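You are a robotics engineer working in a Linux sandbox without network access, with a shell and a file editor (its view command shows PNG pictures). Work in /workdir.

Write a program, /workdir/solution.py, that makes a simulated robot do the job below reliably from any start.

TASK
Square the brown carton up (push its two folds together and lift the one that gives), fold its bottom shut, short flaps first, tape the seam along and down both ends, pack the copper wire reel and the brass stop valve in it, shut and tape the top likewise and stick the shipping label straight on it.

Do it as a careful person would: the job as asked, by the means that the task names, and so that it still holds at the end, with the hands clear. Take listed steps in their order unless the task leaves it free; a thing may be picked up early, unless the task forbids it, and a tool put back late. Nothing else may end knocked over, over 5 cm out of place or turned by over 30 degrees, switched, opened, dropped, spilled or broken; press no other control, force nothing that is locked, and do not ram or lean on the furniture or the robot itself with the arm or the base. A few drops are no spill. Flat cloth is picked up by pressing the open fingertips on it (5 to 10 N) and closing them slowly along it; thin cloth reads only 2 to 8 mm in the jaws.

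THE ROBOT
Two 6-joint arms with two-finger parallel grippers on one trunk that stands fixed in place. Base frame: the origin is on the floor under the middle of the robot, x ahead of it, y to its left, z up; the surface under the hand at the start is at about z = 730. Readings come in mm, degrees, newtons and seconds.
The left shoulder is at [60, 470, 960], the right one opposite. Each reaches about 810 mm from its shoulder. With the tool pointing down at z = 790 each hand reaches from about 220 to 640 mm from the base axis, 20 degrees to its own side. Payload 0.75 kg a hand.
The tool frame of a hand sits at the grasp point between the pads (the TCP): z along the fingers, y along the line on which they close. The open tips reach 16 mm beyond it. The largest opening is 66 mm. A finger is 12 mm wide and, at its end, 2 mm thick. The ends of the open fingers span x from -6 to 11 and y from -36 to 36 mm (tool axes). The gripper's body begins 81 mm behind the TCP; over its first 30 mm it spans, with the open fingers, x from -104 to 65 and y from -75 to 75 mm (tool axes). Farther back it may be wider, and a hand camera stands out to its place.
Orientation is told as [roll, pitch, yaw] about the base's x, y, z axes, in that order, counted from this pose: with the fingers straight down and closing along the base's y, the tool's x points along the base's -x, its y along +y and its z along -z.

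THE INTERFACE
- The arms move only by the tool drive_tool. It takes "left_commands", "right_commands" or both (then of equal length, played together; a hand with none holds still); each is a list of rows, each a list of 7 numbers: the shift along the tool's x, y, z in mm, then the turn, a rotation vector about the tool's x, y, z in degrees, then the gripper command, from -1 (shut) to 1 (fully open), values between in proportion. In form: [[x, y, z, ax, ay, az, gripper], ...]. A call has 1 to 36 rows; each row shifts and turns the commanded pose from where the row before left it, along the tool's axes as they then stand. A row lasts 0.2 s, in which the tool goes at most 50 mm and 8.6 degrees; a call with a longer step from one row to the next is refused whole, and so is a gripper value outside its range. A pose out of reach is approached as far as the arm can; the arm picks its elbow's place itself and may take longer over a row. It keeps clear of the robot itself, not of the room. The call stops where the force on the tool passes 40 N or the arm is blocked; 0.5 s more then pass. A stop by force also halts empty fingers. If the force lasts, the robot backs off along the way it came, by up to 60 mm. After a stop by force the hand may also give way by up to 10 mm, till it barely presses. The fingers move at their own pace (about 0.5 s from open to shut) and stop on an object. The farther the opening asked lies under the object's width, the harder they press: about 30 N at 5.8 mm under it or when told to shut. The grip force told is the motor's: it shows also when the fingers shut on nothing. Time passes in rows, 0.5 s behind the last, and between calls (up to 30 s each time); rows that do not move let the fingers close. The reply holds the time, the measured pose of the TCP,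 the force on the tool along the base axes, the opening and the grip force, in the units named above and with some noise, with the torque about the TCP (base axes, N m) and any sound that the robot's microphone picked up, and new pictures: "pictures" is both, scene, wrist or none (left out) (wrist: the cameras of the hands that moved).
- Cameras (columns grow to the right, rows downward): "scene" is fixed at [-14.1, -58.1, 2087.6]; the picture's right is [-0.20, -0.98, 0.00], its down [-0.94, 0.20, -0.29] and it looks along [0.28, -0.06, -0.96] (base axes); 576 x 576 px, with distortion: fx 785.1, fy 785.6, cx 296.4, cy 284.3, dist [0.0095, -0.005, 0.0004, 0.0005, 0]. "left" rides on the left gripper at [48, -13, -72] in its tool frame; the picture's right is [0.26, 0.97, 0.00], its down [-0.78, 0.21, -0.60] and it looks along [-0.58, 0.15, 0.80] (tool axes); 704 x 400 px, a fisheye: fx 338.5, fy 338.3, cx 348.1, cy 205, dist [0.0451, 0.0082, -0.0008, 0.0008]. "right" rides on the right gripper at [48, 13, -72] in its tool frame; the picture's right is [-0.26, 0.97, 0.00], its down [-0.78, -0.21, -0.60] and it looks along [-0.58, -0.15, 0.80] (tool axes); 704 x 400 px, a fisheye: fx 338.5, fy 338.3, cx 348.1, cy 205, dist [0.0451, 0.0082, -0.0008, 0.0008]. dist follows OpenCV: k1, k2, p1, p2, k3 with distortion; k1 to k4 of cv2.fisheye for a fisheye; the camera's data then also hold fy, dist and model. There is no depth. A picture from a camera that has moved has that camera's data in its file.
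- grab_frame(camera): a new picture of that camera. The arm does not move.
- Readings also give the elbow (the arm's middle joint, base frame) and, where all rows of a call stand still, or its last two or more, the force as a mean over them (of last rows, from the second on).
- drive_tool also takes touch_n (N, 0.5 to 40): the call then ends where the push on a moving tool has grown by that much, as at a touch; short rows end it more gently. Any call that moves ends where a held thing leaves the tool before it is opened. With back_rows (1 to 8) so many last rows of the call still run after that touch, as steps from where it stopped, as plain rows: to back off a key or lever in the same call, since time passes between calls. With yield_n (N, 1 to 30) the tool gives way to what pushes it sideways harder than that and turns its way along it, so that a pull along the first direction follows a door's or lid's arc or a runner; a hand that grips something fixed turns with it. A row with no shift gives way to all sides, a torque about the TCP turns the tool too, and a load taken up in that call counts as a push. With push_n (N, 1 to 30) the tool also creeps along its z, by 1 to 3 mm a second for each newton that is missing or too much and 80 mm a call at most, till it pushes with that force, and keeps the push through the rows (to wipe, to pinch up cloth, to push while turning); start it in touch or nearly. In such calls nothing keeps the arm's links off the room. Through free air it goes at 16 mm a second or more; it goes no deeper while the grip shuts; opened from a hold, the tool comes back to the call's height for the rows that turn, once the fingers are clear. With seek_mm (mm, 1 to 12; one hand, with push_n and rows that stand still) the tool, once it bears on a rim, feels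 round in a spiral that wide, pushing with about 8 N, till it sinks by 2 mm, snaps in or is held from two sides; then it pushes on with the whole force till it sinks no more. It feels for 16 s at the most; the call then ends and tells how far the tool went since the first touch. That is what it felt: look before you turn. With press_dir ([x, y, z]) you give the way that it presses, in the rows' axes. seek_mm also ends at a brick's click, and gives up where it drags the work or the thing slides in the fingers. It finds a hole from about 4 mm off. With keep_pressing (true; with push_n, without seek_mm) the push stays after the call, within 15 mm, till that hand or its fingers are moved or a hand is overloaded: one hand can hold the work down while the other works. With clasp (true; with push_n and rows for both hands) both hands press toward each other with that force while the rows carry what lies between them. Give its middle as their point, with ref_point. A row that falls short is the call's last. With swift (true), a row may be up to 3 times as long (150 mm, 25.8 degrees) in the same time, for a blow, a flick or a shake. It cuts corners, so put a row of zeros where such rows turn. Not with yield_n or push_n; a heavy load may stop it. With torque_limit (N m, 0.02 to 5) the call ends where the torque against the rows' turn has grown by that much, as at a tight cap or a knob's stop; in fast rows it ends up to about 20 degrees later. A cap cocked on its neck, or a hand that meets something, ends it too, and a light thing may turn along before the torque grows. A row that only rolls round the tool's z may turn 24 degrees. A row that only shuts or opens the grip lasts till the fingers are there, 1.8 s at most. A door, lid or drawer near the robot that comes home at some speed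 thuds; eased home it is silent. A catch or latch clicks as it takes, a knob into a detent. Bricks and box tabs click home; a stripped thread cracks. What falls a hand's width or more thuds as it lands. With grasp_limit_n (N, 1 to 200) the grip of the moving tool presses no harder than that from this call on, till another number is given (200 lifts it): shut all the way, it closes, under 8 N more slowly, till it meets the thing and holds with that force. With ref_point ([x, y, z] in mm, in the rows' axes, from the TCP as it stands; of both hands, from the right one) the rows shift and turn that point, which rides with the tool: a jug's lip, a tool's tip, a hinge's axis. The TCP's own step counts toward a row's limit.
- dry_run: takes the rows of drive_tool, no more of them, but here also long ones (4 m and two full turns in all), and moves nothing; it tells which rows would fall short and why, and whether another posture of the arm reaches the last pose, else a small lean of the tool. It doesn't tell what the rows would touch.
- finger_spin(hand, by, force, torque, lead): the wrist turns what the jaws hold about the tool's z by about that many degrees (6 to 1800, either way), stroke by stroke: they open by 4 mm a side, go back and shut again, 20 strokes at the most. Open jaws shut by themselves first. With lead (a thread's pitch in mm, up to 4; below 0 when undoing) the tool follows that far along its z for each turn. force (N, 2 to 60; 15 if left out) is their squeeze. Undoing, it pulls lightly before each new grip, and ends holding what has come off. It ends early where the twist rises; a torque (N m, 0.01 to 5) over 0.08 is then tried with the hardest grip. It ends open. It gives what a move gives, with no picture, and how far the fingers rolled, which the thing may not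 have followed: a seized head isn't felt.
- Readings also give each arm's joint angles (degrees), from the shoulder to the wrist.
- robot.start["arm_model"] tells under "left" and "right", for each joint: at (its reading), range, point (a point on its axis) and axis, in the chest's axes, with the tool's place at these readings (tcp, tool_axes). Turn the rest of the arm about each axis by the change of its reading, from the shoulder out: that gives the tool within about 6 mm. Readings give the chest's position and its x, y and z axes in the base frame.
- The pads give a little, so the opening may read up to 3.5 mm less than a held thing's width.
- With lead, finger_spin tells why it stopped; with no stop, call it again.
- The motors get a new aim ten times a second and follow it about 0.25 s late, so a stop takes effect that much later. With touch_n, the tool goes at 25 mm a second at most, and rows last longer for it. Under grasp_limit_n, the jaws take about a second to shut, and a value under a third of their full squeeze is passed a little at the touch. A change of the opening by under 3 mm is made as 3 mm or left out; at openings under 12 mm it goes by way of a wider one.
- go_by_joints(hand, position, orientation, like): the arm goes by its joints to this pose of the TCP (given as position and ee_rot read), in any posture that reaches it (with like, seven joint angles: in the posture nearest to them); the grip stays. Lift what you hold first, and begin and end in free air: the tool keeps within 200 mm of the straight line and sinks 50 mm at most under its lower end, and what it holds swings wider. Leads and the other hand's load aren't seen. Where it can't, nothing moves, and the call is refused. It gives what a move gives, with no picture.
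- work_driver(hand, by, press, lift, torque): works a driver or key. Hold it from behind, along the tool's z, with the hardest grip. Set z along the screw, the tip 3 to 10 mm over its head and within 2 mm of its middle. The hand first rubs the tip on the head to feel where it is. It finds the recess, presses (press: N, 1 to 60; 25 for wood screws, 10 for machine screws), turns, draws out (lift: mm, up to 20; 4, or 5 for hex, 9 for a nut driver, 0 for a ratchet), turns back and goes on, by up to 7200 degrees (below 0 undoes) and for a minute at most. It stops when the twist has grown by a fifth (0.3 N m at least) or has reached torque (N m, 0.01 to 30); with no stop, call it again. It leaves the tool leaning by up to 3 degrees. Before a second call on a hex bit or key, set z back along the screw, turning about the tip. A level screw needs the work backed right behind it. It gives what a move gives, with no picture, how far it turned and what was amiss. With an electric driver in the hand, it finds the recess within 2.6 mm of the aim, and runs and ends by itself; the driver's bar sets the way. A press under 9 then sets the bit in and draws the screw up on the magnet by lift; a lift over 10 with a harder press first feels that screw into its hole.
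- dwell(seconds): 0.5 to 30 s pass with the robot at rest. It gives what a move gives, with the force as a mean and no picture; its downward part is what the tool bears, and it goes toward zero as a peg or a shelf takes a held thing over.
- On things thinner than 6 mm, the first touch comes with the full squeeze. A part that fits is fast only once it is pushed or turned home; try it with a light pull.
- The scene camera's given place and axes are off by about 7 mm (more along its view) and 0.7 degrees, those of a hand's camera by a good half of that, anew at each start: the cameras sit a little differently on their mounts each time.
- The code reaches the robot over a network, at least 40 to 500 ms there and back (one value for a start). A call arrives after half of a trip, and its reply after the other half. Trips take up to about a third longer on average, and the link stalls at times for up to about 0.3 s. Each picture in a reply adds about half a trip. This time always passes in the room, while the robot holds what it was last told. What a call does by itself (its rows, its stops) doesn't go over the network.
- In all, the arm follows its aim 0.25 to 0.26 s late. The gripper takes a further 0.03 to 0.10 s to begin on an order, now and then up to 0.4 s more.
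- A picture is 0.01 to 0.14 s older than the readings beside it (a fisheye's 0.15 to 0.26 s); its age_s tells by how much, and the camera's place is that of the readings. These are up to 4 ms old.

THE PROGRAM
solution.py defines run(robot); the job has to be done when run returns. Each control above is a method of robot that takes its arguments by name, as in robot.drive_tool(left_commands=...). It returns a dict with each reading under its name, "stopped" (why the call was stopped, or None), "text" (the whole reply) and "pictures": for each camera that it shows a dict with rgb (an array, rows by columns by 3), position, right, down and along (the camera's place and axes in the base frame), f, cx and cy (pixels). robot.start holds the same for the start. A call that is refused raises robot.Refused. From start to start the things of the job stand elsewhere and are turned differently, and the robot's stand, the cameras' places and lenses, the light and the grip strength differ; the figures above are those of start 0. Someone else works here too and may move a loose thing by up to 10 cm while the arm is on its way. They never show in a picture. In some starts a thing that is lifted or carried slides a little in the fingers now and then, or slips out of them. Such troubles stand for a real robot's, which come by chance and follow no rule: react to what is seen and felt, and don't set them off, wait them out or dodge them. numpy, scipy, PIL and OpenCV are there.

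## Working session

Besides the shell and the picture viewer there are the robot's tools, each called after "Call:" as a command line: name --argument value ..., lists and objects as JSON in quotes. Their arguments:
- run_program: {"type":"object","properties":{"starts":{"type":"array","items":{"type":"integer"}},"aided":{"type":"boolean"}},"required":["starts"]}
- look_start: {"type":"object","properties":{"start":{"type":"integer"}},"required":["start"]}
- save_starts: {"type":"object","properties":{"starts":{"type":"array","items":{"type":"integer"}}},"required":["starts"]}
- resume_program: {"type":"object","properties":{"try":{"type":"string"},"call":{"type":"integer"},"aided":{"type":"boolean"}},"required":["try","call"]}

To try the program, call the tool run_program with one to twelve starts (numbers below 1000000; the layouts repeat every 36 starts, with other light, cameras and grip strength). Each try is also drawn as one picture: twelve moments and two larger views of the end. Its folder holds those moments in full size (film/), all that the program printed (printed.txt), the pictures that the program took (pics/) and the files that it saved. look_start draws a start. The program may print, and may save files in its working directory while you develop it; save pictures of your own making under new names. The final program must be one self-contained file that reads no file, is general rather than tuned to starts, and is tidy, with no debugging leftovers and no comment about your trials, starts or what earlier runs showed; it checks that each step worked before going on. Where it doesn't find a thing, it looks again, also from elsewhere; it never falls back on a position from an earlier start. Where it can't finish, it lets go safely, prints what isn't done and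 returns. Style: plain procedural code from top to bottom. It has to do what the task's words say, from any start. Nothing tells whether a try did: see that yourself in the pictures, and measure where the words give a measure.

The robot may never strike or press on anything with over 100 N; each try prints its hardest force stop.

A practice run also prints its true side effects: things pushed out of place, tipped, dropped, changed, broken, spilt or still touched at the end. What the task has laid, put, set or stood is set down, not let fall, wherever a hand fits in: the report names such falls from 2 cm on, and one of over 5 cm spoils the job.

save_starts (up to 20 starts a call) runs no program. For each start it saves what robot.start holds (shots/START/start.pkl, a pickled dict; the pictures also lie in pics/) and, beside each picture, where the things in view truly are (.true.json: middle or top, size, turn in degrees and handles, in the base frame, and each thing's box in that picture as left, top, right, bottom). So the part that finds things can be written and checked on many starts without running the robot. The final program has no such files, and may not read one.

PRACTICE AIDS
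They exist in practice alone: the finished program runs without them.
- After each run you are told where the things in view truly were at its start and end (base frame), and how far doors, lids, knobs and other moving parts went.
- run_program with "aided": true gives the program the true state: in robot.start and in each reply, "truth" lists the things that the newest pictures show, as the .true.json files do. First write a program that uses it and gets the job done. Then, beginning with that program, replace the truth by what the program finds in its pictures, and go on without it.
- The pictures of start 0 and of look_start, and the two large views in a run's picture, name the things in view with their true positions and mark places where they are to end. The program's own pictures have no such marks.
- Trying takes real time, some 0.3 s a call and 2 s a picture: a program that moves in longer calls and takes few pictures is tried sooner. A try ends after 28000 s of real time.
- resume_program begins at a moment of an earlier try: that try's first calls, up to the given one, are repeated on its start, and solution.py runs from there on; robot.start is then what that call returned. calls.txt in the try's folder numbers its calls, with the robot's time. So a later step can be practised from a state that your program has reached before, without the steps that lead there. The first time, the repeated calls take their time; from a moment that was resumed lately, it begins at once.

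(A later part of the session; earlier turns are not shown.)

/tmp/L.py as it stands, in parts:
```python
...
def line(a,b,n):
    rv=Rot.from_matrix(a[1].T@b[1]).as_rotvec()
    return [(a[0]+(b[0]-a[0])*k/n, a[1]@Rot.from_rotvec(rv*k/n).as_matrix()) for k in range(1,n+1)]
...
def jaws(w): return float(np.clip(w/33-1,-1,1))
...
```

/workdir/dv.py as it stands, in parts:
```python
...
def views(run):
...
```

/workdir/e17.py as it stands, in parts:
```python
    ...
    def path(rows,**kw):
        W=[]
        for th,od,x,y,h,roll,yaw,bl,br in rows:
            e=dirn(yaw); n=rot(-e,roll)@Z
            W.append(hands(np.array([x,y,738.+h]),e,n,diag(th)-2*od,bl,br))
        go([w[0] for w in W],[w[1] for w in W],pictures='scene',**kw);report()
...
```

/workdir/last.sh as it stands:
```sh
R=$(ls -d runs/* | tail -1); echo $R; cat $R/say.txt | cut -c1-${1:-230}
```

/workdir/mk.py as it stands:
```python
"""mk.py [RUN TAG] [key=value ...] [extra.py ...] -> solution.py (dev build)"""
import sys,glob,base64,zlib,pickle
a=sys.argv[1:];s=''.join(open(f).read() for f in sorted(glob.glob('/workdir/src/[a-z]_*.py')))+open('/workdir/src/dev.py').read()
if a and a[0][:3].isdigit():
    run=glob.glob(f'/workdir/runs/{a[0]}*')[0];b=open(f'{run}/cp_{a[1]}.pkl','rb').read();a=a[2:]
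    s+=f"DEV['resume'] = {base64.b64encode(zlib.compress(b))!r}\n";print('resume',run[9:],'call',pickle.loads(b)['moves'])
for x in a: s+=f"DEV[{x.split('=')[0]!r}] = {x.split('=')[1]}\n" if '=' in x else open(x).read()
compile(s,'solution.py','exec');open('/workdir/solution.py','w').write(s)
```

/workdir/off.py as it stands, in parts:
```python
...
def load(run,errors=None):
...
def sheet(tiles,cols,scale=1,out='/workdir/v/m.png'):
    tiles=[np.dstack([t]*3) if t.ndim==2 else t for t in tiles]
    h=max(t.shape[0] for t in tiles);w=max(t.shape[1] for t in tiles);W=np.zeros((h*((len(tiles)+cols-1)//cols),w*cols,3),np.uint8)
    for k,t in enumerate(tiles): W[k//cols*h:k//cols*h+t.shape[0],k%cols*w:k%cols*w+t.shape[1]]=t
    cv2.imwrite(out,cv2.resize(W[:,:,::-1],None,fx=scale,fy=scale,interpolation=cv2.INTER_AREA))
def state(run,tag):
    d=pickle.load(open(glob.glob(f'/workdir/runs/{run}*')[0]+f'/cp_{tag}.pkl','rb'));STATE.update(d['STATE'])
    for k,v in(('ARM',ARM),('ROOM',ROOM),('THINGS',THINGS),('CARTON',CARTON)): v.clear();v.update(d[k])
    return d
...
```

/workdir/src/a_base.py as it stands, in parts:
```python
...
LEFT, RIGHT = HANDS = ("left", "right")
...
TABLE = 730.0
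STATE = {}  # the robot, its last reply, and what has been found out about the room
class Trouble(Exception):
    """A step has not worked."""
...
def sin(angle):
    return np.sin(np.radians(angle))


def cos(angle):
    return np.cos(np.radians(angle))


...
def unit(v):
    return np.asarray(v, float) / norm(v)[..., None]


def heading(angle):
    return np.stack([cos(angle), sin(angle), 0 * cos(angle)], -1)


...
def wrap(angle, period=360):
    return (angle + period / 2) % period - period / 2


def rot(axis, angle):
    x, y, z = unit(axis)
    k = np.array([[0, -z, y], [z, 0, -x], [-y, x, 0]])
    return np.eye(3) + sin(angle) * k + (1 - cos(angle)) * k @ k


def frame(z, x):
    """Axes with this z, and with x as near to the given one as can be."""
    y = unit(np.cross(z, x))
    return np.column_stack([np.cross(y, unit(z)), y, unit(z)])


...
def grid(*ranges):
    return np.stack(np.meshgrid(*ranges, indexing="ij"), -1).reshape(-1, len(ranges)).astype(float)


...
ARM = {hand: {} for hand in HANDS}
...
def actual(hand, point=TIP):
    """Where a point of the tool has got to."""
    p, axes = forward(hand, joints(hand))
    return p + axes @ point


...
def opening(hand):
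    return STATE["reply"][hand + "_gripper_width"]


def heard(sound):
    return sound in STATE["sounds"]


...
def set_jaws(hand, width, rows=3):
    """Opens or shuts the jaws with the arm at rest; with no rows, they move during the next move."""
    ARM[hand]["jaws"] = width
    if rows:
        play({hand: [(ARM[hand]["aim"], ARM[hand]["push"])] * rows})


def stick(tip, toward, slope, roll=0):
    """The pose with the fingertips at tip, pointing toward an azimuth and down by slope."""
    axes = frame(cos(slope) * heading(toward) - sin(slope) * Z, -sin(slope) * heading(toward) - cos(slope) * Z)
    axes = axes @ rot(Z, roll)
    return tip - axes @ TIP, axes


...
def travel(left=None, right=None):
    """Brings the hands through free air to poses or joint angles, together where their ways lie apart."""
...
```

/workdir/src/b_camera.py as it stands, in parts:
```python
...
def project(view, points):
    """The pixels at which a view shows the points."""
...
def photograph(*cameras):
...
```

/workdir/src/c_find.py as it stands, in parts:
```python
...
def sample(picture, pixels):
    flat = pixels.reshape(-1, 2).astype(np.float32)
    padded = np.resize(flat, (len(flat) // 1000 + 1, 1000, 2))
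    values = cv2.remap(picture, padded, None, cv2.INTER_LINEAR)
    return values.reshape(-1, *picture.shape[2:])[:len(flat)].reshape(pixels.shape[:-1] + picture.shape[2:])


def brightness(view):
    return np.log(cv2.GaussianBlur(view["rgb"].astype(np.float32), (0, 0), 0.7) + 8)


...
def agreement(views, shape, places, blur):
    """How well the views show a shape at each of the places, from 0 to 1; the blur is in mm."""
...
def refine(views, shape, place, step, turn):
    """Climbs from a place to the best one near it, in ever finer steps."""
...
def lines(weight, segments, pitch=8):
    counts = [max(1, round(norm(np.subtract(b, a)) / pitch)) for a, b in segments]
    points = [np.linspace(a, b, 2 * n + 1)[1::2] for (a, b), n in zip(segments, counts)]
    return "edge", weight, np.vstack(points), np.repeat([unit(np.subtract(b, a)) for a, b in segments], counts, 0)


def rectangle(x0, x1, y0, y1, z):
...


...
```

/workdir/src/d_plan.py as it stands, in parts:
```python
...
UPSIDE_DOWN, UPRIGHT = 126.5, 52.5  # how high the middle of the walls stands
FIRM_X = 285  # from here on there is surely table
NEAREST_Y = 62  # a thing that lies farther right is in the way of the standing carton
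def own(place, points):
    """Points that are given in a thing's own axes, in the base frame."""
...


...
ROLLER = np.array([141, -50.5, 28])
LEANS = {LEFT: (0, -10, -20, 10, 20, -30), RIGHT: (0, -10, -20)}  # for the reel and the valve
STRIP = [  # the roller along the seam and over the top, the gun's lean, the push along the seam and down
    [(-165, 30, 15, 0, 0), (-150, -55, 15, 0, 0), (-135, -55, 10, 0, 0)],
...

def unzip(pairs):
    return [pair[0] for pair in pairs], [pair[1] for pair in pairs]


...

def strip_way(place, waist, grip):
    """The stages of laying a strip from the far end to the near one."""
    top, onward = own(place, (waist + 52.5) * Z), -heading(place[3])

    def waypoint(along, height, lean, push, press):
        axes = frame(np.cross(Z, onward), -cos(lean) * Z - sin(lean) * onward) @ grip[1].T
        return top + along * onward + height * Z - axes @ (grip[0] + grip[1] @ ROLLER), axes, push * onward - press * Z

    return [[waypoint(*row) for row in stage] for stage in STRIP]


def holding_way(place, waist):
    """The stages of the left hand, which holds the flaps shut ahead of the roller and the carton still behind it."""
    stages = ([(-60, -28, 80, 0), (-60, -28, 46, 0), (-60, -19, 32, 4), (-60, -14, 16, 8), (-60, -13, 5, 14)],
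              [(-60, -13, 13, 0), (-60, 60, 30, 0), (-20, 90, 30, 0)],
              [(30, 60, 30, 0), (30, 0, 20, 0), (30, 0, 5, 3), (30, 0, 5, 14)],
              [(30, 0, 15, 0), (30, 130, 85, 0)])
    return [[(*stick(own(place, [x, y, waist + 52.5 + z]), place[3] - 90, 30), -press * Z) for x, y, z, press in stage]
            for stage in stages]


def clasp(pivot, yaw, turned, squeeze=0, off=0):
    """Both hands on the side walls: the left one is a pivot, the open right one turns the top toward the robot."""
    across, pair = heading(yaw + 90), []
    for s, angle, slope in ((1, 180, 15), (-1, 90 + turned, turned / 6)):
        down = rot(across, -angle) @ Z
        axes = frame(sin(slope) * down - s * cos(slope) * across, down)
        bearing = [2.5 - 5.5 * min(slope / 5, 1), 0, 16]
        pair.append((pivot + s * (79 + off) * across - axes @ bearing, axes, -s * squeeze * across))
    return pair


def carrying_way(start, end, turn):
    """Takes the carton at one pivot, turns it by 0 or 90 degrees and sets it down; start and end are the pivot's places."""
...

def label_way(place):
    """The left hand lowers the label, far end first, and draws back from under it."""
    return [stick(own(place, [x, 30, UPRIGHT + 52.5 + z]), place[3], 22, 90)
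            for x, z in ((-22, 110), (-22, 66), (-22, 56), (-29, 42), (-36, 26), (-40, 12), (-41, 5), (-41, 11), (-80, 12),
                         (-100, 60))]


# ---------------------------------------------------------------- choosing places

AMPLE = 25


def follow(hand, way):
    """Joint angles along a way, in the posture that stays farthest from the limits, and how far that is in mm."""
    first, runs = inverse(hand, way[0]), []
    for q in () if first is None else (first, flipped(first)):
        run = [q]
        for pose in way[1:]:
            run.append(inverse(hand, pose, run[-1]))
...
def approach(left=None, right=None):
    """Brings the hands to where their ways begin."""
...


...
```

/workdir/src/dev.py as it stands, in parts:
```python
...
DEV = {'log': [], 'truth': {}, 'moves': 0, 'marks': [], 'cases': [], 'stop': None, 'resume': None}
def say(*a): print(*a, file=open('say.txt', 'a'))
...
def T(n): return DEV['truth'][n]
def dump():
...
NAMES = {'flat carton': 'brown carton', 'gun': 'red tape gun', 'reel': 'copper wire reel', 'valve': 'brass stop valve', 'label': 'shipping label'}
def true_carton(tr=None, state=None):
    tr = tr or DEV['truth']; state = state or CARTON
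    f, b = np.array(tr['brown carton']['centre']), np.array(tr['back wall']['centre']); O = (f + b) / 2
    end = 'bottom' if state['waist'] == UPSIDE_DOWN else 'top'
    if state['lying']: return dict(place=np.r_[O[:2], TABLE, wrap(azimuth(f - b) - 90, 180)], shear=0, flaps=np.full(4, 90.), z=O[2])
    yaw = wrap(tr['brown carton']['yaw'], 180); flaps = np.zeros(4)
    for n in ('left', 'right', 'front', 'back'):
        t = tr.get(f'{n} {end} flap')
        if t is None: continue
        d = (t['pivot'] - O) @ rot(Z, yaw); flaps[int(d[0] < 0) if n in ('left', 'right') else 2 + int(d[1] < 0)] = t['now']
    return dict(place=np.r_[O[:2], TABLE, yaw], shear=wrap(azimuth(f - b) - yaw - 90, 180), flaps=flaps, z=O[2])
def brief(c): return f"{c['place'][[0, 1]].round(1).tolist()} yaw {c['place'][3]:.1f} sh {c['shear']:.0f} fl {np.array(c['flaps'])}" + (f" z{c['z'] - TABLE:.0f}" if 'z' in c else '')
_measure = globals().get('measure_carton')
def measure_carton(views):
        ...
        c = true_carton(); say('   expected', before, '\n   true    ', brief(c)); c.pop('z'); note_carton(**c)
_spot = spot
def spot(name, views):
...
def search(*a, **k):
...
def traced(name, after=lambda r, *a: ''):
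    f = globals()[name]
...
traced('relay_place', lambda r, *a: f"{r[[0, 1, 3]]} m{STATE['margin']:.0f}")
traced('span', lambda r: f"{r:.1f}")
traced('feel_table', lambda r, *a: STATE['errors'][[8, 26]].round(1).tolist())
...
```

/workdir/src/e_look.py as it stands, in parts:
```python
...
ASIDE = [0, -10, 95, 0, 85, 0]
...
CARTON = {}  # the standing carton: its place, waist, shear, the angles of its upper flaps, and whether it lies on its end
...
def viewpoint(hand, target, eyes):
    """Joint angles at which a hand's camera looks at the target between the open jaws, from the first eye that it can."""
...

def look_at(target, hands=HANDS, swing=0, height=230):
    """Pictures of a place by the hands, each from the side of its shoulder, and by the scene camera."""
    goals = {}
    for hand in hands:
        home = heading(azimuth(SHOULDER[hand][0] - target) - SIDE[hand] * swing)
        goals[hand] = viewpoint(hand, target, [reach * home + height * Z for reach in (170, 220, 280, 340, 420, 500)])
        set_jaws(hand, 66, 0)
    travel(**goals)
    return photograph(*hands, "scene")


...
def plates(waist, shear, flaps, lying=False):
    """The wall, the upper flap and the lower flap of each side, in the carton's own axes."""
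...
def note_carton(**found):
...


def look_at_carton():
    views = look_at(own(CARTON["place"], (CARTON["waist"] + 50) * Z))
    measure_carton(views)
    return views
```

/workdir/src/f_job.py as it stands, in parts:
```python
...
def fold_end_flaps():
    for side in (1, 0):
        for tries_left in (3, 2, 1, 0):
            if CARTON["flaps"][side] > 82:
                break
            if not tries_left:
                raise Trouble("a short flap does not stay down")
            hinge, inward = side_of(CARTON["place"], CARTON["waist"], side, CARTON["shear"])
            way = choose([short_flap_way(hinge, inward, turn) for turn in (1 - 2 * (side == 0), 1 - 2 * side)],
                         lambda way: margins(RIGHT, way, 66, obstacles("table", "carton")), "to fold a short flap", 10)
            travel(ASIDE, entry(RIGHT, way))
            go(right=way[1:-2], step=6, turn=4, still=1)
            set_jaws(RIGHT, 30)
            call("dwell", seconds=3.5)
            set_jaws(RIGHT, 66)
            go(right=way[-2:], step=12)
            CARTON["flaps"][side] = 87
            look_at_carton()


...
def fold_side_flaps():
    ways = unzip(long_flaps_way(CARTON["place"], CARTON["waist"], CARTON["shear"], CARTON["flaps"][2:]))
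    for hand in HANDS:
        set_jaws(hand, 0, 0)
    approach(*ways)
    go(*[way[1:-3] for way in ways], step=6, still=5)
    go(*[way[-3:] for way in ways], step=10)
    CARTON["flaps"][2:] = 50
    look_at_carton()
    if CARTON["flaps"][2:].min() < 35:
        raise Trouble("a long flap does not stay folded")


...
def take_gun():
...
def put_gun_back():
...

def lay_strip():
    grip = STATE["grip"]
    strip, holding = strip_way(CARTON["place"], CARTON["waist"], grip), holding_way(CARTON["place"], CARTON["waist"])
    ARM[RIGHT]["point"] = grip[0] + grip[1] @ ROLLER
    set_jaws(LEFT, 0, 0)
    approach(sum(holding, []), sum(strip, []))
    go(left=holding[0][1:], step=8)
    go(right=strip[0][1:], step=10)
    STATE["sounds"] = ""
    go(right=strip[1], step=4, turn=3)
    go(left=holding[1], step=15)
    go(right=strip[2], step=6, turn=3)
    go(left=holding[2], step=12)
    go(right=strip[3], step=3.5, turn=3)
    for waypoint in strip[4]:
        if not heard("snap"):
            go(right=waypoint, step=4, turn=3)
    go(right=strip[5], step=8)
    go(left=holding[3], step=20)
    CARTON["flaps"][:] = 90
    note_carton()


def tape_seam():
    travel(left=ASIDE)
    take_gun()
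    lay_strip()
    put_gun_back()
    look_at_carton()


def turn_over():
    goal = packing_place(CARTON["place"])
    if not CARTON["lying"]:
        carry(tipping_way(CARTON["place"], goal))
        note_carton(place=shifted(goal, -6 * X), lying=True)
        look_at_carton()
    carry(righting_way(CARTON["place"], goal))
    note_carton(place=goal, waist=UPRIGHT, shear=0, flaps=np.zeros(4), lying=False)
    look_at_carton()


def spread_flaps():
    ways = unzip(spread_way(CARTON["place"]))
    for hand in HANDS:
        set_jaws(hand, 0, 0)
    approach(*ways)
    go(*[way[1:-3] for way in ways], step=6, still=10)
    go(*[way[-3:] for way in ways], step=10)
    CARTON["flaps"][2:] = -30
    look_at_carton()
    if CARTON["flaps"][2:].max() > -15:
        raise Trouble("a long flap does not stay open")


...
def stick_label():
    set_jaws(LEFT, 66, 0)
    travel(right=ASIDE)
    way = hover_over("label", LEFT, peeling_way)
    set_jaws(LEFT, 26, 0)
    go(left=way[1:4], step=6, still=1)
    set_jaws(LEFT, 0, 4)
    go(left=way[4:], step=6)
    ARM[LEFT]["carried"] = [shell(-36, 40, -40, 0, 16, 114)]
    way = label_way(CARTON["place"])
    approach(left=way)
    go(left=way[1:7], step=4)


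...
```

```bash
cd /workdir && cat > t13.py <<'E'
exec(open('/workdir/off.py').read())
d=state(sys.argv[1],sys.argv[2]);e=STATE['errors'].copy();V,tr=load(glob.glob(f'/workdir/runs/{sys.argv[1]}*')[0].split('/')[-1],e)
f,b=np.array(tr['brown carton']['centre']),np.array(tr['back wall']['centre']);O=(f+b)/2;pl=np.r_[O[:2],TABLE,wrap(tr['brown carton']['yaw'],180)]
tiles=[]
for v,s in zip(V[-2:],(1,-1)):
    g=grid([s*114],np.arange(-90,90,.25),np.arange(115,-10,-.25));im=sample(v['rgb'],project(v,own(pl,g))).reshape(720,500,3).transpose(1,0,2).copy()
    for z in range(5,106,10): cv2.line(im,(0,(115-z)*4),(15 if z!=55 else 40,(115-z)*4),(0,0,255),1)
    cv2.line(im,(360,0),(360,20),(0,0,255),1);tiles.append(im)
sheet(tiles,2,0.8)
E
python3 t13.py 065 11
```

```text
(no output)
```

View /workdir/v/m.png

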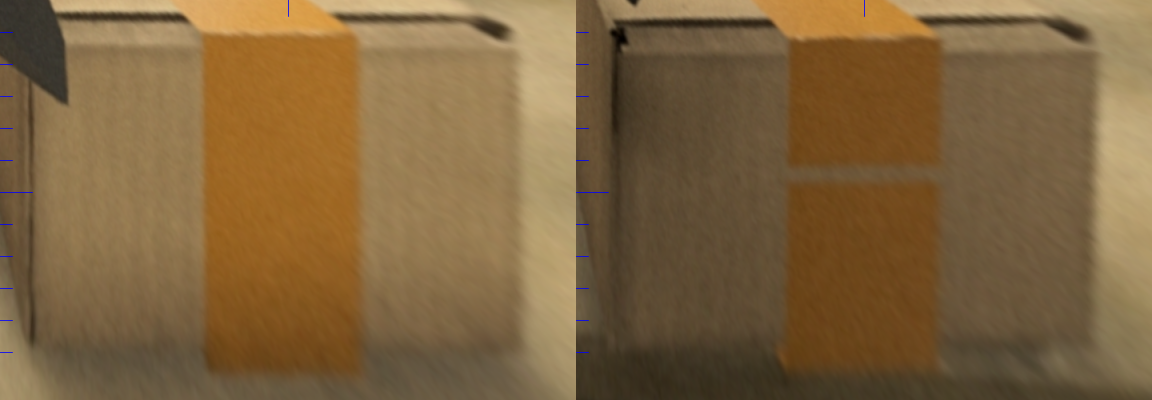

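```bash
cd /workdir
python3 - <<'E'
s=open('/workdir/src/e_look.py').read()
s=s.replace('''def look_at_carton():
''','''def carton_shape(state, only=None):
    """The edges of the carton's plates; of one upper flap only, if a side is named."""
    sides = plates(state["waist"], state["shear"], state["flaps"], state["lying"])
    segments = [middle + (np.array(segment)[:, ::-1] * half) @ axes.T
                for middle, axes, half in (sum(sides, []) if only is None else sides[only][1:2])
                for face in (1, -1) for segment in rectangle(-1, 1, -1, 1, face)[:4 if only is None else 3]]
    return [lines(1, segments, 12 if only is None else 6)], [(middle, axes, half + 0.3) for middle, axes, half in sum(sides, [])]


def measure_carton(views):
    """Fits the carton's place, its shear and the angles of its open flaps to the views."""
    def best(angles, shape_for, blur):
        scores = [agreement(views, shape_for(angle), state["place"][None], blur)[0] for angle in angles]
        return angles[np.argmax(scores)]

    state = dict(CARTON, flaps=CARTON["flaps"].copy())
    state["place"], score = search(views, carton_shape(state), state["place"], (16, 16), 8)
    for reach, step, blur in ((24, 3, 2), (4, 1, 0.8)):
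        near = np.arange(-reach, reach + 1, step)
        if state["shear"]:
            state["shear"] = best(state["shear"] + near, lambda shear: carton_shape(dict(state, shear=shear)), blur)
        for side in np.flatnonzero(state["flaps"] != 90):
            state["flaps"][side] = best(state["flaps"][side] + near, lambda angle: carton_shape(
                dict(state, flaps=np.where(np.arange(4) == side, angle, state["flaps"])), side), blur)
        state["place"], score = refine(views, carton_shape(state), state["place"], 2 * blur, blur)
    STATE["score"] = score
    note_carton(**state)


def look_at_carton():
''')
open('/workdir/src/e_look.py','w').write(s)
E
cat > cases.py <<'E'
"""cases.py RUN... : collects (views, prior, truth) of the standing carton into v/cases_RUN.pkl"""
exec(open('/workdir/off.py').read())
src=open('/workdir/src/dev.py').read();exec(src[src.index('def true_carton'):src.index('_measure =')])
for run in sys.argv[1:]:
    name=glob.glob(f'/workdir/runs/{run}*')[0].split('/')[-1];D=pickle.load(open(f'/workdir/runs/{name}/log.pkl','rb'))
    e=D['log'][-1]['errors'];V,_=load(name,e);out=[]
    for k in range(len(V)-2):
        if [v['camera'] for v in V[k:k+3]]==['left','right','scene'] and V[k+2]['index']-V[k]['index']==2:
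            c=D['log'][V[k]['index']]['carton']
            if c: out.append(dict(views=V[k:k+3],prior=c,true=true_carton(V[k+2]['truth'],c),tag=f"{run}/{V[k]['index']}"))
    cp=pickle.load(open(sorted(glob.glob(f'/workdir/runs/{name}/cp_*.pkl'),key=os.path.getmtime if 0 else str)[-1],'rb'))
    pickle.dump((out,{k:v for k,v in cp['STATE'].items() if 'colour' in k}),open(f'/workdir/v/cases_{run}.pkl','wb'));print(name,len(out))
E
cat > t14.py <<'E'
exec(open('/workdir/off.py').read())
src=open('/workdir/src/dev.py').read();exec(src[src.index('def brief'):src.index('_measure =')]);np.set_printoptions(precision=0)
rng=np.random.default_rng(0)
for run in sys.argv[1:]:
    cases,col=pickle.load(open(f'/workdir/v/cases_{run}.pkl','rb'));STATE.update(col)
    for c in cases:
        CARTON.clear();CARTON.update(pickle.loads(pickle.dumps(c['prior'])));CARTON['place']=CARTON['place']+rng.uniform(-1,1,4)*[8,8,0,3];t=time.time()
        measure_carton(c['views']);T=c['true']
        print(c['tag'],'L' if CARTON['lying'] else 'U' if CARTON['waist']==UPRIGHT else 'D',np.round((CARTON['place']-T['place'])[[0,1,3]],1).tolist(),f"sh {CARTON['shear']:.0f}/{T['shear']:.0f}",CARTON['flaps'],T['flaps'],f"sc {STATE['score']:.2f} {time.time()-t:.1f}s")
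E
export OMP_NUM_THREADS=1 OPENBLAS_NUM_THREADS=1; python3 cases.py 060 061 063 064 && python3 t14.py 060 061 063 064
```

```text
060_start1 4
061_start1 6
063_start1 3
064_start1 8
060/48 D [0.8, -2.1, 0.2] sh 10/9 [-1. -1. -2.  0.] [0. 0. 0. 0.] sc 0.42 1.8s
060/61 D [0.6, -1.9, 0.1] sh 2/2 [ 1. 88. -4.  0.] [ 0. 86. -1.  0.] sc 0.44 1.7s
060/71 D [0.6, -1.5, -0.8] sh 2/1 [90. 87. -2.  0.] [88. 85. -1.  0.] sc 0.42 1.7s
060/78 D [0.1, -0.5, -0.6] sh 0/-0 [88. 87. 50. 50.] [88. 87. 49. 49.] sc 0.46 1.9s
061/32 D [-0.6, -1.4, 0.3] sh 9/9 [ 0.  0. -1. -1.] [0. 0. 0. 0.] sc 0.43 1.8s
061/42 D [0.7, -2.2, -0.6] sh 4/2 [-2. 85. -4.  0.] [ 0. 84. -1.  0.] sc 0.42 1.8s
061/52 D [0.9, -1.9, -1.1] sh 2/1 [90. 85. -3.  0.] [87. 83. -1.  0.] sc 0.45 1.7s
061/61 D [-0.5, -1.6, -0.1] sh 1/1 [88. 82. -3.  1.] [87. 83. -1.  0.] sc 0.44 1.7s
061/68 D [-0.4, -1.0, 0.2] sh 0/0 [87. 86. 50. 50.] [87. 87. 49. 49.] sc 0.43 1.5s
061/98 D [0.8, -0.9, -0.5] sh 0/-0 [90. 90. 90. 90.] [90. 90. 90. 90.] sc 0.31 1.2s
063/7 L [0.6, 0.1, -0.5] sh -0/0 [105.  90.  82.  81.] [90. 90. 90. 90.] sc 0.43 1.4s
063/22 U [0.2, -1.3, 0.2] sh 0/0 [0. 8. 0. 0.] [1. 0. 1. 1.] sc 0.41 1.2s
063/31 U [-0.7, -1.1, 0.2] sh 0/0 [  0.   9. -27. -27.] [  1.   0. -25. -28.] sc 0.47 1.2s
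064/7 L [0.6, 0.0, -0.1] sh 1/0 [85. 90. 81. 81.] [90. 90. 90. 90.] sc 0.38 1.5s
064/22 U [-0.3, -0.9, -0.2] sh 0/0 [ -2.   5. -20.   1.] [0. 0. 1. 1.] sc 0.40 1.1s
064/30 U [-0.0, -0.8, 0.0] sh 0/0 [ -1.   5. -28. -27.] [  0.   0. -25. -28.] sc 0.50 1.1s
064/82 U [0.3, -0.7, -0.0] sh 0/0 [ -1.   7. -28. -28.] [  0.   0. -25. -28.] sc 0.41 1.1s
064/92 U [0.4, -0.8, 0.2] sh 0/0 [ -1.  85. -31. -28.] [  0.  84. -25. -28.] sc 0.47 1.1s
064/105 U [0.0, -0.6, 0.3] sh 0/1 [ 88.  84. -28. -28.] [ 88.  84. -25. -28.] sc 0.52 1.5s
064/112 U [-0.1, -0.2, 0.5] sh -0/1 [88. 88. 50. 50.] [88. 87. 49. 49.] sc 0.46 1.4s
064/141 U [-0.4, -1.0, -0.6] sh 1/-0 [90. 90. 90. 90.] [90. 90. 90. 90.] sc 0.30 1.0s
```

```bash
cd /workdir && python3 - <<'E'
s=open('/workdir/src/e_look.py').read()
a=s.index('def measure_carton');
s=s[:a]+'''def measure_carton(views, sides=()):
    """Fits the carton's place, its shear and the angles of some upper flaps to the views; tells whether it is there."""
    def best(expected, changes, shape_for, blur):
        scores = [agreement(views, shape_for(expected + change), state["place"][None], blur)[0] for change in changes]
        return expected + changes[np.argmax(scores - 0.002 * np.abs(changes))]

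    for span, swing in (((16, 16), 8), ((110, 110), 30)):
        state = dict(CARTON, flaps=CARTON["flaps"].copy())
        state["place"], score = search(views, carton_shape(state), state["place"], span, swing, 8 + span[0] // 30)
        for share, blur in ((1, 2), (0.04, 0.8)):
            if state["shear"]:
                state["shear"] = best(state["shear"], np.arange(-8, 9) * 3 * share**0.5,
                                      lambda shear: carton_shape(dict(state, shear=shear)), blur)
            for side in sides:
                changes = np.arange(-45, 106, 3) - state["flaps"][side] if share == 1 else np.arange(-4, 5)
                state["flaps"][side] = best(state["flaps"][side], changes, lambda angle: carton_shape(
                    dict(state, flaps=np.where(np.arange(4) == side, angle, state["flaps"])), side), blur)
            state["place"], score = refine(views, carton_shape(state), state["place"], 2 * blur, blur)
        STATE["score"] = score
        if score > 0.25:
            note_carton(**state)
            return True
    return False


def look_at_carton(*sides):
    for swing in (0, 25, -20):
        if measure_carton(look_at(own(CARTON["place"], (CARTON["waist"] + 50) * Z), swing), sides):
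            return
    raise Trouble("the carton is not as it should be")
'''
s=s.replace('def look_at(target, hands=HANDS, swing=0, height=230):','def look_at(target, swing=0, hands=HANDS, height=230):')
open('/workdir/src/e_look.py','w').write(s)
E
cat > t14.py <<'E'
exec(open('/workdir/off.py').read())
src=open('/workdir/src/dev.py').read();exec(src[src.index('def brief'):src.index('_measure =')]);np.set_printoptions(precision=0)
rng=np.random.default_rng(0);far=float(sys.argv[1])
_s=search
def search(*a):
    r=_s(*a);STATE['tr']+=f" {r[1]:.2f}";return r
for run in sys.argv[2:]:
    cases,col=pickle.load(open(f'/workdir/v/cases_{run}.pkl','rb'));STATE.update(col)
    for c in cases:
        CARTON.clear();CARTON.update(pickle.loads(pickle.dumps(c['prior'])));CARTON['place']=CARTON['place']+np.r_[far*heading(rng.uniform(0,360)),rng.uniform(-3,3)];t=time.time()
        f=CARTON['flaps'];sides=[k for k in range(4) if f[k] in(87,50,-30)];STATE['tr']=''
        if f[2]>45: CARTON['shear']=0
        ok=measure_carton(c['views'],sides);T=c['true']
        print(c['tag'],ok,'L' if CARTON['lying'] else 'U' if CARTON['waist']==UPRIGHT else 'D',np.round((CARTON['place']-T['place'])[[0,1,3]],1).tolist(),f"sh {CARTON['shear']:.0f}/{T['shear']:.0f}",CARTON['flaps'][sides],T['flaps'][sides],f"{STATE['tr']} sc {STATE['score']:.2f} {time.time()-t:.1f}s")
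E
export OMP_NUM_THREADS=1 OPENBLAS_NUM_THREADS=1; python3 t14.py 60 061 064 > v/a.txt & python3 t14.py 6 060 061 064; wait; cat v/a.txt
```

```text
060/48 True D [0.7, -1.9, 0.3] sh 10/9 [] []  0.42 sc 0.42 1.7s
060/61 True D [0.8, -1.6, 0.1] sh 3/2 [88.] [86.]  0.29 sc 0.43 1.9s
060/71 True D [0.3, -1.5, -1.0] sh 2/1 [90.] [88.]  0.41 sc 0.41 1.9s
060/78 True D [0.2, -0.2, -0.5] sh 0/-0 [50. 50.] [49. 49.]  0.46 sc 0.46 1.3s
061/32 True D [-0.3, -1.7, 0.5] sh 9/9 [] []  0.42 sc 0.43 1.3s
061/42 True D [0.9, -1.5, -0.6] sh 3/2 [85.] [84.]  0.31 sc 0.44 1.7s
061/52 True D [1.2, -1.7, -0.9] sh 2/1 [90.] [87.]  0.43 sc 0.45 1.6s
061/61 True D [-0.3, -1.5, 0.2] sh 1/1 [] []  0.43 sc 0.43 1.4s
061/68 True D [-0.2, -1.0, 0.2] sh 0/0 [50. 50.] [49. 49.]  0.43 sc 0.43 1.4s
061/98 True D [0.6, -0.8, -0.3] sh 0/-0 [] []  0.31 sc 0.31 0.9s
064/7 True L [-0.1, 0.1, -0.0] sh 0/0 [] []  0.38 sc 0.38 0.6s
064/22 True U [-0.3, -0.9, 0.3] sh 0/0 [] []  0.42 sc 0.42 0.9s
064/30 True U [0.0, -1.0, 0.0] sh 0/0 [-28. -27.] [-25. -28.]  0.47 sc 0.49 1.2s
064/82 True U [-0.5, -1.1, 0.2] sh 0/0 [] []  0.41 sc 0.41 0.8s
064/92 True U [0.2, -0.6, 0.2] sh 0/0 [85.] [84.]  0.46 sc 0.47 1.0s
064/105 True U [0.1, -0.6, 0.3] sh 0/1 [88.] [88.]  0.51 sc 0.51 1.5s
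064/112 True U [-0.0, -0.5, 0.3] sh 0/1 [50. 50.] [49. 49.]  0.46 sc 0.46 1.3s
064/141 True U [-0.4, -1.0, -0.0] sh 0/-0 [] []  0.30 sc 0.30 0.8s
061/32 True D [-0.5, -1.6, 0.5] sh 9/9 [] []  0.25 sc 0.43 1.6s
061/42 True D [0.8, -1.5, -0.7] sh 5/2 [82.] [84.]  0.18 sc 0.42 2.1s
061/52 True D [1.0, -1.9, -0.9] sh 2/1 [89.] [87.]  0.15 0.44 sc 0.45 3.5s
061/61 True D [-0.4, -1.5, 0.1] sh 1/1 [] []  0.07 0.43 sc 0.43 3.1s
061/68 True D [-27.8, -1.2, 0.1] sh 0/0 [49. 50.] [49. 49.]  0.30 sc 0.30 1.4s
061/98 True D [0.3, -0.8, -0.4] sh 0/-0 [] []  0.12 0.31 sc 0.31 1.8s
064/7 True L [-0.0, 0.2, -0.1] sh 0/0 [] []  0.28 sc 0.38 1.1s
064/22 True U [-0.1, -1.0, 0.2] sh 0/0 [] []  0.17 sc 0.42 0.9s
064/30 True U [-0.1, -1.0, 0.1] sh 0/0 [-28. -27.] [-25. -28.]  0.19 0.47 sc 0.49 3.0s
064/82 True U [-0.4, -0.9, 0.3] sh 0/0 [] []  0.17 sc 0.41 0.9s
064/92 True U [0.3, -0.7, 0.2] sh 0/0 [85.] [84.]  0.18 0.46 sc 0.47 2.1s
064/105 True U [0.1, -0.3, 0.4] sh 0/1 [88.] [88.]  0.21 0.51 sc 0.52 3.2s
064/112 True U [-0.2, -0.3, 0.4] sh 0/1 [50. 49.] [49. 49.]  0.11 0.46 sc 0.46 2.4s
064/141 True U [-0.3, -1.0, -0.1] sh 0/-0 [] []  0.14 0.30 sc 0.30 1.4s
```

```bash
cd /workdir && python3 - <<'E'
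s=open('/workdir/src/e_look.py').read()
a=s.index('def measure_carton');
s=s[:a]+'''def measure_carton(views, sides=()):
    """Fits the carton's place, its shear and the angles of some upper flaps to the views; tells whether it is there."""
    def best(expected, changes, shape_for, blur):
        scores = [agreement(views, shape_for(expected + change), state["place"][None], blur)[0] for change in changes]
        return expected + changes[np.argmax(scores - 0.002 * np.abs(changes))]

    state = dict(CARTON, flaps=CARTON["flaps"].copy())
    state["place"], score = max((search(views, carton_shape(state), state["place"], *extent)
                                 for extent in (((16, 16), 8), ((110, 110), 20, 11))), key=lambda pair: pair[1])
    for coarse, blur in ((True, 2), (False, 0.8)):
        if state["shear"]:
            state["shear"] = best(state["shear"], np.arange(-24, 25, 3) if coarse else np.arange(-4, 5),
                                  lambda shear: carton_shape(dict(state, shear=shear)), blur)
        for side in sides:
            changes = np.arange(-45, 106, 3) - state["flaps"][side] if coarse else np.arange(-4, 5)
            state["flaps"][side] = best(state["flaps"][side], changes, lambda angle: carton_shape(
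                dict(state, flaps=np.where(np.arange(4) == side, angle, state["flaps"])), side), blur)
        state["place"], score = refine(views, carton_shape(state), state["place"], 2 * blur, blur)
    STATE["score"] = score
    if score > 0.22:
        note_carton(**state)
    return score > 0.22


def look_at_carton(*sides):
    for swing in (0, 25, -20):
        views = look_at(own(CARTON["place"], (CARTON["waist"] + 50) * Z), swing)
        if measure_carton(views, sides):
            return views
    raise Trouble("the carton is not as it should be")


def look_at_ends():
    """Pictures of both end walls of the carton."""
    views, place = [], CARTON["place"]
    for s in (1, -1):
        eyes = [rot(Z, place[3]) @ [s * x, -y, z] for x, y, z in ((90, 120, 130), (70, 150, 160), (60, 200, 200), (50, 260, 220))]
        travel(right=viewpoint(RIGHT, own(place, [114 * s, 0, CARTON["waist"] + 20]), eyes))
        views += photograph(RIGHT)
    return views


def tape_shown(views):
    """For points along the seam and down both ends, whether a view shows tape there, against the card beside it."""
    top = CARTON["waist"] + 52.5
    seam = [((x, 0, top), Z) for x in range(-104, 105, 13)] + [((114 * s, 0, top - z), s * X) for s in (1, -1) for z in (10, 20, 32)]
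    points, normals = (np.array(part, float) for part in zip(*seam))
    spots = own(CARTON["place"], points[:, None] + np.array([-12, 12, -42, 42])[:, None] * Y)
    contrast = np.zeros(len(points))
    for view in views:
        pixels = project(view, spots)
        facing = (unit(view["pose"][0] - spots[:, 0]) * (normals @ rot(Z, CARTON["place"][3]).T)).sum(1) > 0.25
        warmth = sample(brightness(view), pixels) @ [1, 0, -1]
        seen = facing & sample(view["free"], pixels).all(1)
        contrast = np.maximum(contrast, seen * (warmth[:, :2].min(1) - warmth[:, 2:].mean(1)))
    STATE["contrast"] = contrast
    return contrast > 0.15
'''
open('/workdir/src/e_look.py','w').write(s)

s=open('/workdir/src/d_plan.py').read()
a=s.index('STRIP = [');b=s.index('def unzip')
s=s[:a]+'''TAIL = {UPSIDE_DOWN: 54, UPRIGHT: 44}  # how far down the end walls the tape goes; the top's must not meet the bottom's


'''+s[b:]
a=s.index('def strip_way');b=s.index('def clasp')
s=s[:a]+'''def strip_way(place, waist, grip):
    """The stages of laying a strip from the far end to the near one. On the near wall the gun sags in the jaws."""
    top, onward = own(place, (waist + 52.5) * Z), -heading(place[3])
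    first, last = -TAIL[waist], 8 - TAIL[waist]
    stages = [  # the roller along the seam and over the top, the gun's lean, the push along the seam and down
        [(-165, 30, 15, 0, 0), (-150, first, 15, 0, 0), (-135, first, 10, 0, 0)],
        [(-126.5, first, 10, 5.5, 0), (-126.5, first, 10, 5.5, 0), (-126.5, -10, 12, 5.5, 0), (-127, 2, 14, 1, 0),
         (-124, 11, 17, 0, 0), (-116, 16, 20, 0, 0), (-106, 16, 25, 0, 0), (-102, 12.5, 27, 0, 5), (-60, 12.5, 35, 0, 7),
         (-30, 12.5, 40, 0, 7)],
        [(40, 12.5, 45, 0, 7), (100, 12.5, 45, 0, 7)],
        [(112, 12.5, 50, 0, 4), (122, 12.5, 57, 0, 0), (132, 5, 60, 0, 0), (134, -12, 60, 0, 0), (126.5, -12, 60, -2, 0),
         (126.5, -12, 60, -6, 0), (126.5, last, 60, -6, 0)],
        [(126.5, last, lean, -6, 0) for lean in (50, 44, 38, 32)],
        [(126.5, last, 42, 0, 0), (155, last, 42, 0, 0), (160, 50, 35, 0, 0)]]

    def waypoint(along, height, lean, push, press):
        axes = frame(np.cross(Z, onward), -cos(lean) * Z - sin(lean) * onward) @ grip[1].T
        return top + along * onward + height * Z - axes @ (grip[0] + grip[1] @ ROLLER), axes, push * onward - press * Z

    return [[waypoint(*row) for row in stage] for stage in stages]


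def holding_way(place, waist):
    """The stages of the left hand, which holds the flaps shut ahead of the roller and the carton still behind it."""
    stages = ([(-60, -32, 80, 0), (-60, -32, 46, 0), (-60, -29, 32, 4), (-60, -23, 16, 8), (-60, -18, 5, 14)],
              [(-60, -18, 13, 0), (-60, 60, 30, 0), (-20, 90, 30, 0)],
              [(30, 60, 30, 0), (30, 0, 20, 0), (30, 0, 5, 3), (30, 0, 5, 14)],
              [(30, 0, 15, 0), (30, 130, 85, 0)])
    return [[(*stick(own(place, [x, y, waist + 52.5 + z]), place[3] - 90, 30), -press * Z) for x, y, z, press in stage]
            for stage in stages]


'''+s[b:]
a=s.index('def label_way');b=s.index('# ---------------------------------------------------------------- choosing')
s=s[:a]+'''def label_way(place):
    """The left hand lowers the label, far end first, and draws back from under it."""
    return [stick(own(place, [x, LABEL_Y, UPRIGHT + 52.5 + z]), place[3], 22, 90)
            for x, z in ((-22, 110), (-22, 66), (-22, 56), (-29, 42), (-36, 26), (-40, 12), (-41, 6), (-41, 11), (-80, 12),
                         (-100, 60))]


def rubbing_way(place):
    """The right hand holds the label down while the left one lets go, and then rubs all of it on."""
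    stages = [[(45, 0, 70, 0), (45, 0, 12, 0), (45, 0, 0, 6), (-12, 0, 0, 6)],
              [(-53, 0, 0, 6)] + [row for y in (-27, 27) for row in ((0, 0, 14, 0), (0, y, 10, 0), (0, y, 0, 6), (-53, y, 0, 6),
                                                                    (54, y, 0, 6), (54, y, 12, 0))] + [(54, 0, 70, 0)]]
    stages[1].insert(1, (-53, 0, 14, 0))
    return [[(*stick(own(place, [x, LABEL_Y + y, UPRIGHT + 55.5 + z]), place[3] + 90, 55), -press * Z) for x, y, z, press in stage]
            for stage in stages]


'''+s[b:]
s=s.replace('FIRM_X = 285','LABEL_Y = 31  # the label goes this far left of the seam\nFIRM_X = 285')
open('/workdir/src/d_plan.py','w').write(s)

s=open('/workdir/src/f_job.py').read()
s=s.replace('''            CARTON["flaps"][side] = 87
            look_at_carton()''','''            CARTON["flaps"][side] = 87
            look_at_carton(side)''').replace('''    CARTON["flaps"][2:] = 50
    look_at_carton()''','''    CARTON["flaps"][2:] = 50
    note_carton(shear=0)
    look_at_carton(2, 3)''').replace('''    CARTON["flaps"][2:] = -30
    look_at_carton()''','''    CARTON["flaps"][2:] = -30
    look_at_carton(2, 3)''').replace('> 82:','> 79:')
a=s.index('def lay_strip');b=s.index('def turn_over')
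s=s[:a]+'''def lay_strip():
    grip, waist = STATE["grip"], CARTON["waist"]
    holding = holding_way(CARTON["place"], waist)
    ARM[RIGHT]["point"] = grip[0] + grip[1] @ ROLLER
    set_jaws(LEFT, 0, 0)
    approach(left=sum(holding, []))
    go(left=holding[0][1:], step=8)
    CARTON["flaps"][:] = 90
    note_carton(place=search(photograph(LEFT, "scene"), carton_shape(CARTON), CARTON["place"], (8, 8), 4, 4)[0])
    strip, holding = strip_way(CARTON["place"], waist, grip), holding_way(CARTON["place"], waist)
    approach(right=sum(strip, []))
    go(right=strip[0][1:], step=10)
    go(right=strip[1], step=4, turn=3)
    go(left=holding[1], step=15)
    go(right=strip[2], step=6, turn=3)
    go(left=holding[2], step=12)
    STATE["sounds"] = ""
    go(right=strip[3], step=3.5, turn=3)
    for waypoint in strip[4]:
        if not heard("snap"):
            go(right=waypoint, step=4, turn=3)
    go(right=strip[5], step=8)
    go(left=holding[3], step=20)


def tape_seam():
    travel(left=ASIDE)
    take_gun()
    lay_strip()
    put_gun_back()
    if not tape_shown(look_at_carton() + look_at_ends()).all():
        raise Trouble("the tape is not all along the seam and down both ends")


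'''+s[b:]
s=s.replace('''    go(left=way[1:7], step=4)
''','''    rubbing = rubbing_way(CARTON["place"])
    go(left=way[1:7], step=4)
    set_jaws(RIGHT, 0, 0)
    approach(right=sum(rubbing, []))
    go(right=rubbing[0][1:], step=6)
    set_jaws(LEFT, 10, 0)
    go(left=way[7], still=2)
    ARM[LEFT]["carried"] = []
    go(left=way[8:], step=5)
    go(right=rubbing[1], step=8)
    look_at_carton()
''')
open('/workdir/src/f_job.py','w').write(s)

s=open('/workdir/src/dev.py').read()
a=s.index('def measure_carton');b=s.index('_spot = spot')
s=s[:a]+'''def measure_carton(views, sides=()):
    ok = _measure(views, sides); o = f"   seen {ok} {brief(CARTON)} sc {STATE.get('score', 0):.2f}"
    if DEV['truth']:
        t = true_carton(); o += f" err {(CARTON['place'] - t['place'])[[0, 1, 3]].round(1).tolist()} true sh {t['shear']:.0f} {t['flaps']} z{t['z'] - TABLE:.0f}"
    say(o); return ok
'''+s[b:]
s=s.replace("traced('span'","traced('tape_shown', lambda r, *a: (100 * STATE['contrast']))\ntraced('strip_way', lambda r, *a: '') if 0 else 0\ntraced('span'")
open('/workdir/src/dev.py','w').write(s)
E
cat > x6.py <<'E'
_go = go
def go(left=None, right=None, **k):
    _go(left, right, **k)
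    if DEV.get('trace'): say(f"#{DEV['moves']}", *[f"{h[0]} {((actual(h, ARM[h]['point']) - CARTON['place'][:3]) @ rot(Z, CARTON['place'][3]) - (CARTON['waist'] + 52.5) * Z).round(1).tolist()} w{opening(h)}" for h, w in zip(HANDS, (left, right)) if w])
_note_carton = note_carton
def note_carton(**k):
    _note_carton(**k)
    if list(k) == ['place']: say('   follow err', (CARTON['place'] - true_carton()['place']).round(1).tolist(), brief(true_carton()), STATE['score'])
DEV['trace'] = 1
E
python3 mk.py 064 9 x6.py
```

```text
resume runs/064_start1 call 247
```

Call:
resume_program --try "runs/064_start1" --call 247 --aided true

```text
start 1: the program ran to its end; ended at 768 s after 40 calls; force stops 0; side effects: none; picture: runs/068_start1/film.png
truly, at the start (base frame, mm): brown carton middle [470.0, 20.0, 732.0], turned -90.0 degrees; copper wire reel middle [317.0, 237.0, 749.0], turned 128.0 degrees; brown carton inside top [425.0, 20.0, 808.0], turned -90.0 degrees; brass stop valve middle [433.0, 316.0, 750.0], turned -51.0 degrees; shipping label middle [565.0, 255.0, 805.0], turned -90.0 degrees; brown carton front bottom flap middle [381.0, 20.0, 732.0], turned to 0.0 degrees (shut 90.0, open 0.0); brown carton left bottom flap middle [385.0, 55.0, 738.0], turned to 0.0 degrees (shut 90.0, open 0.0); brown carton back bottom flap middle [381.0, -130.0, 741.0], turned to 0.0 degrees (shut 90.0, open 0.0); brown carton left wall middle [470.0, 55.0, 738.0], turned to 2.0 degrees (shut 90.0, open 0.0); brown carton back wall middle [470.0, -130.0, 741.0], turned to 178.0 degrees (shut 90.0, open 0.0); terminal block middle [407.0, 433.0, 748.0], turned -90.0 degrees; terminal cover middle [531.0, 436.0, 751.0], turned -90.0 degrees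; brown carton left top flap middle [555.0, 55.0, 738.0], turned to 0.0 degrees (shut 90.0, open 0.0); brown carton front top flap middle [559.0, 20.0, 732.0], turned to 0.0 degrees (shut 90.0, open 0.0); shaft cap middle [469.0, 475.0, 746.0], turned -90.0 degrees; label feeder middle [591.0, 255.0, 767.0], turned -90.0 degrees
truly, at the end (base frame, mm): brown carton middle [392.0, -31.0, 782.0], turned -3.0 degrees; copper wire reel middle [413.0, -111.0, 755.0], turned -38.0 degrees; brass stop valve middle [364.0, -113.0, 756.0], turned -63.0 degrees; shipping label middle [565.0, 255.0, 805.0], turned -90.0 degrees; brown carton left top flap middle [315.0, -104.0, 831.0], turned to 87.2 degrees (shut 90.0, open 0.0); brown carton left wall middle [277.0, -102.0, 782.0], turned to 90.0 degrees (shut 90.0, open 0.0); brown carton front top flap middle [391.0, -61.0, 856.0], turned to 53.2 degrees (shut 90.0, open 0.0); brown carton back top flap middle [386.0, -154.0, 856.0], turned to 53.1 degrees (shut 90.0, open 0.0); brown carton back wall middle [385.0, -184.0, 782.0], turned to 90.0 degrees (shut 90.0, open 0.0); brown carton back bottom flap middle [386.0, -146.0, 732.0], turned to 90.0 degrees (shut 90.0, open 0.0); brown carton right top flap middle [462.0, -111.0, 831.0], turned to 87.5 degrees (shut 90.0, open 0.0); brown carton right wall middle [500.0, -113.0, 782.0], turned to 90.0 degrees (shut 90.0, open 0.0); red tape gun middle [499.0, -353.0, 759.0], turned 5.0 degrees; label feeder middle [591.0, 255.0, 767.0], turned -90.0 degrees
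truly, parts that move: brown carton front bottom flap turns from 90 (shut) to 0 (open) degrees: 0 at the start, 0 to 90 on the way, 90 at the end; brown carton left bottom flap turns from 90 (shut) to 0 (open) degrees: 0 at the start, 0 to 89.7 on the way, 89.7 at the end; brown carton back bottom flap turns from 90 (shut) to 0 (open) degrees: 0 at the start, 0 to 90 on the way, 90 at the end; brown carton left wall turns from 90 (shut) to 0 (open) degrees: 2 at the start, 2 to 90 on the way, 90 at the end; brown carton back wall turns from 90 (shut) to 0 (open) degrees: 178 at the start, 90 to 178 on the way, 90 at the end; brown carton left top flap turns from 90 (shut) to 0 (open) degrees: 0 at the start, 0 to 91.5 on the way, 87.2 at the end; brown carton front top flap turns from 90 (shut) to 0 (open) degrees: 0 at the start, 0 to 90.4 on the way, 53.2 at the end; brown carton back top flap turns from 90 (shut) to 0 (open) degrees: 48.8 at the start, 48.8 to 90.4 on the way, 53.1 at the end
```

```bash
cd /workdir && ./last.sh
```

```text
runs/068_start1
== 9 call 247 t644.0
   spot gun [ 496. -354.    5.] err [1.2, 1.2, 0.2] sc 0.68
#252 r [67.7, -251.9, -87.0] w43.0
#254 r [102.1, -278.4, 11.0] w21.7
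#255 r [125.8, -297.8, 169.2] w21.7
   take_gun #255 w 66.0 21.7
#257 l [-68.5, -22.3, 5.7] w0.0
   follow err [1.0, 0.0, 0.0, 0.1] [388.5, -107.5] yaw -3.0 sh 0 fl [90. 90. 80. 90.] z52 0.28289347201719756
#261 r [132.4, 1.8, -41.1] w21.7
   #262 t687.2  rip, rip 
#263 r [43.2, -16.6, 8.9] w22.0
#264 l [-19.0, 91.1, 31.3] w0.0
   #265 t703.0  snap 
#265 r [-97.1, -4.4, 8.7] w21.8
#266 l [30.2, -0.9, 5.1] w0.0
#268 r [-119.4, 0.0, -33.3] w22.4
#269 r [-114.0, -2.1, -31.2] w22.8
#270 r [-114.0, -0.6, -31.3] w22.8
#271 r [-113.9, 0.1, -30.8] w23.0
#272 r [-114.1, -0.3, -30.4] w23.1
#273 r [-160.1, 3.0, 50.6] w23.1
#274 l [32.1, 130.8, 84.5] w0.0
   lay_strip #274 w 0.0 23.1
#276 r [273.9, -292.3, -76.5] w21.8
#277 r [264.5, -270.4, -73.6] w21.7
#279 r [83.3, -263.0, 3.3] w42.7
   put_gun_back #279 w 0.0 42.7
   seen True [388.1, -107.8] yaw -3.1 sh 1 fl [90. 90. 90. 90.] sc 0.26 err [-0.4, -0.3, -0.1] true sh 0 [88. 87. 53. 53.] z52
   tape_shown #287 [ 1.  3.  0. -0.  0.  0.  0.  0.  0.  2.  8.  1.  2.  1.  1. -0. -0. 76. 75. 75.  0.  0.  0.]
ERR Trouble('the tape is not all along the seam and down both ends') [('tape_seam', 1600)]
== err call 287 t767.2
```

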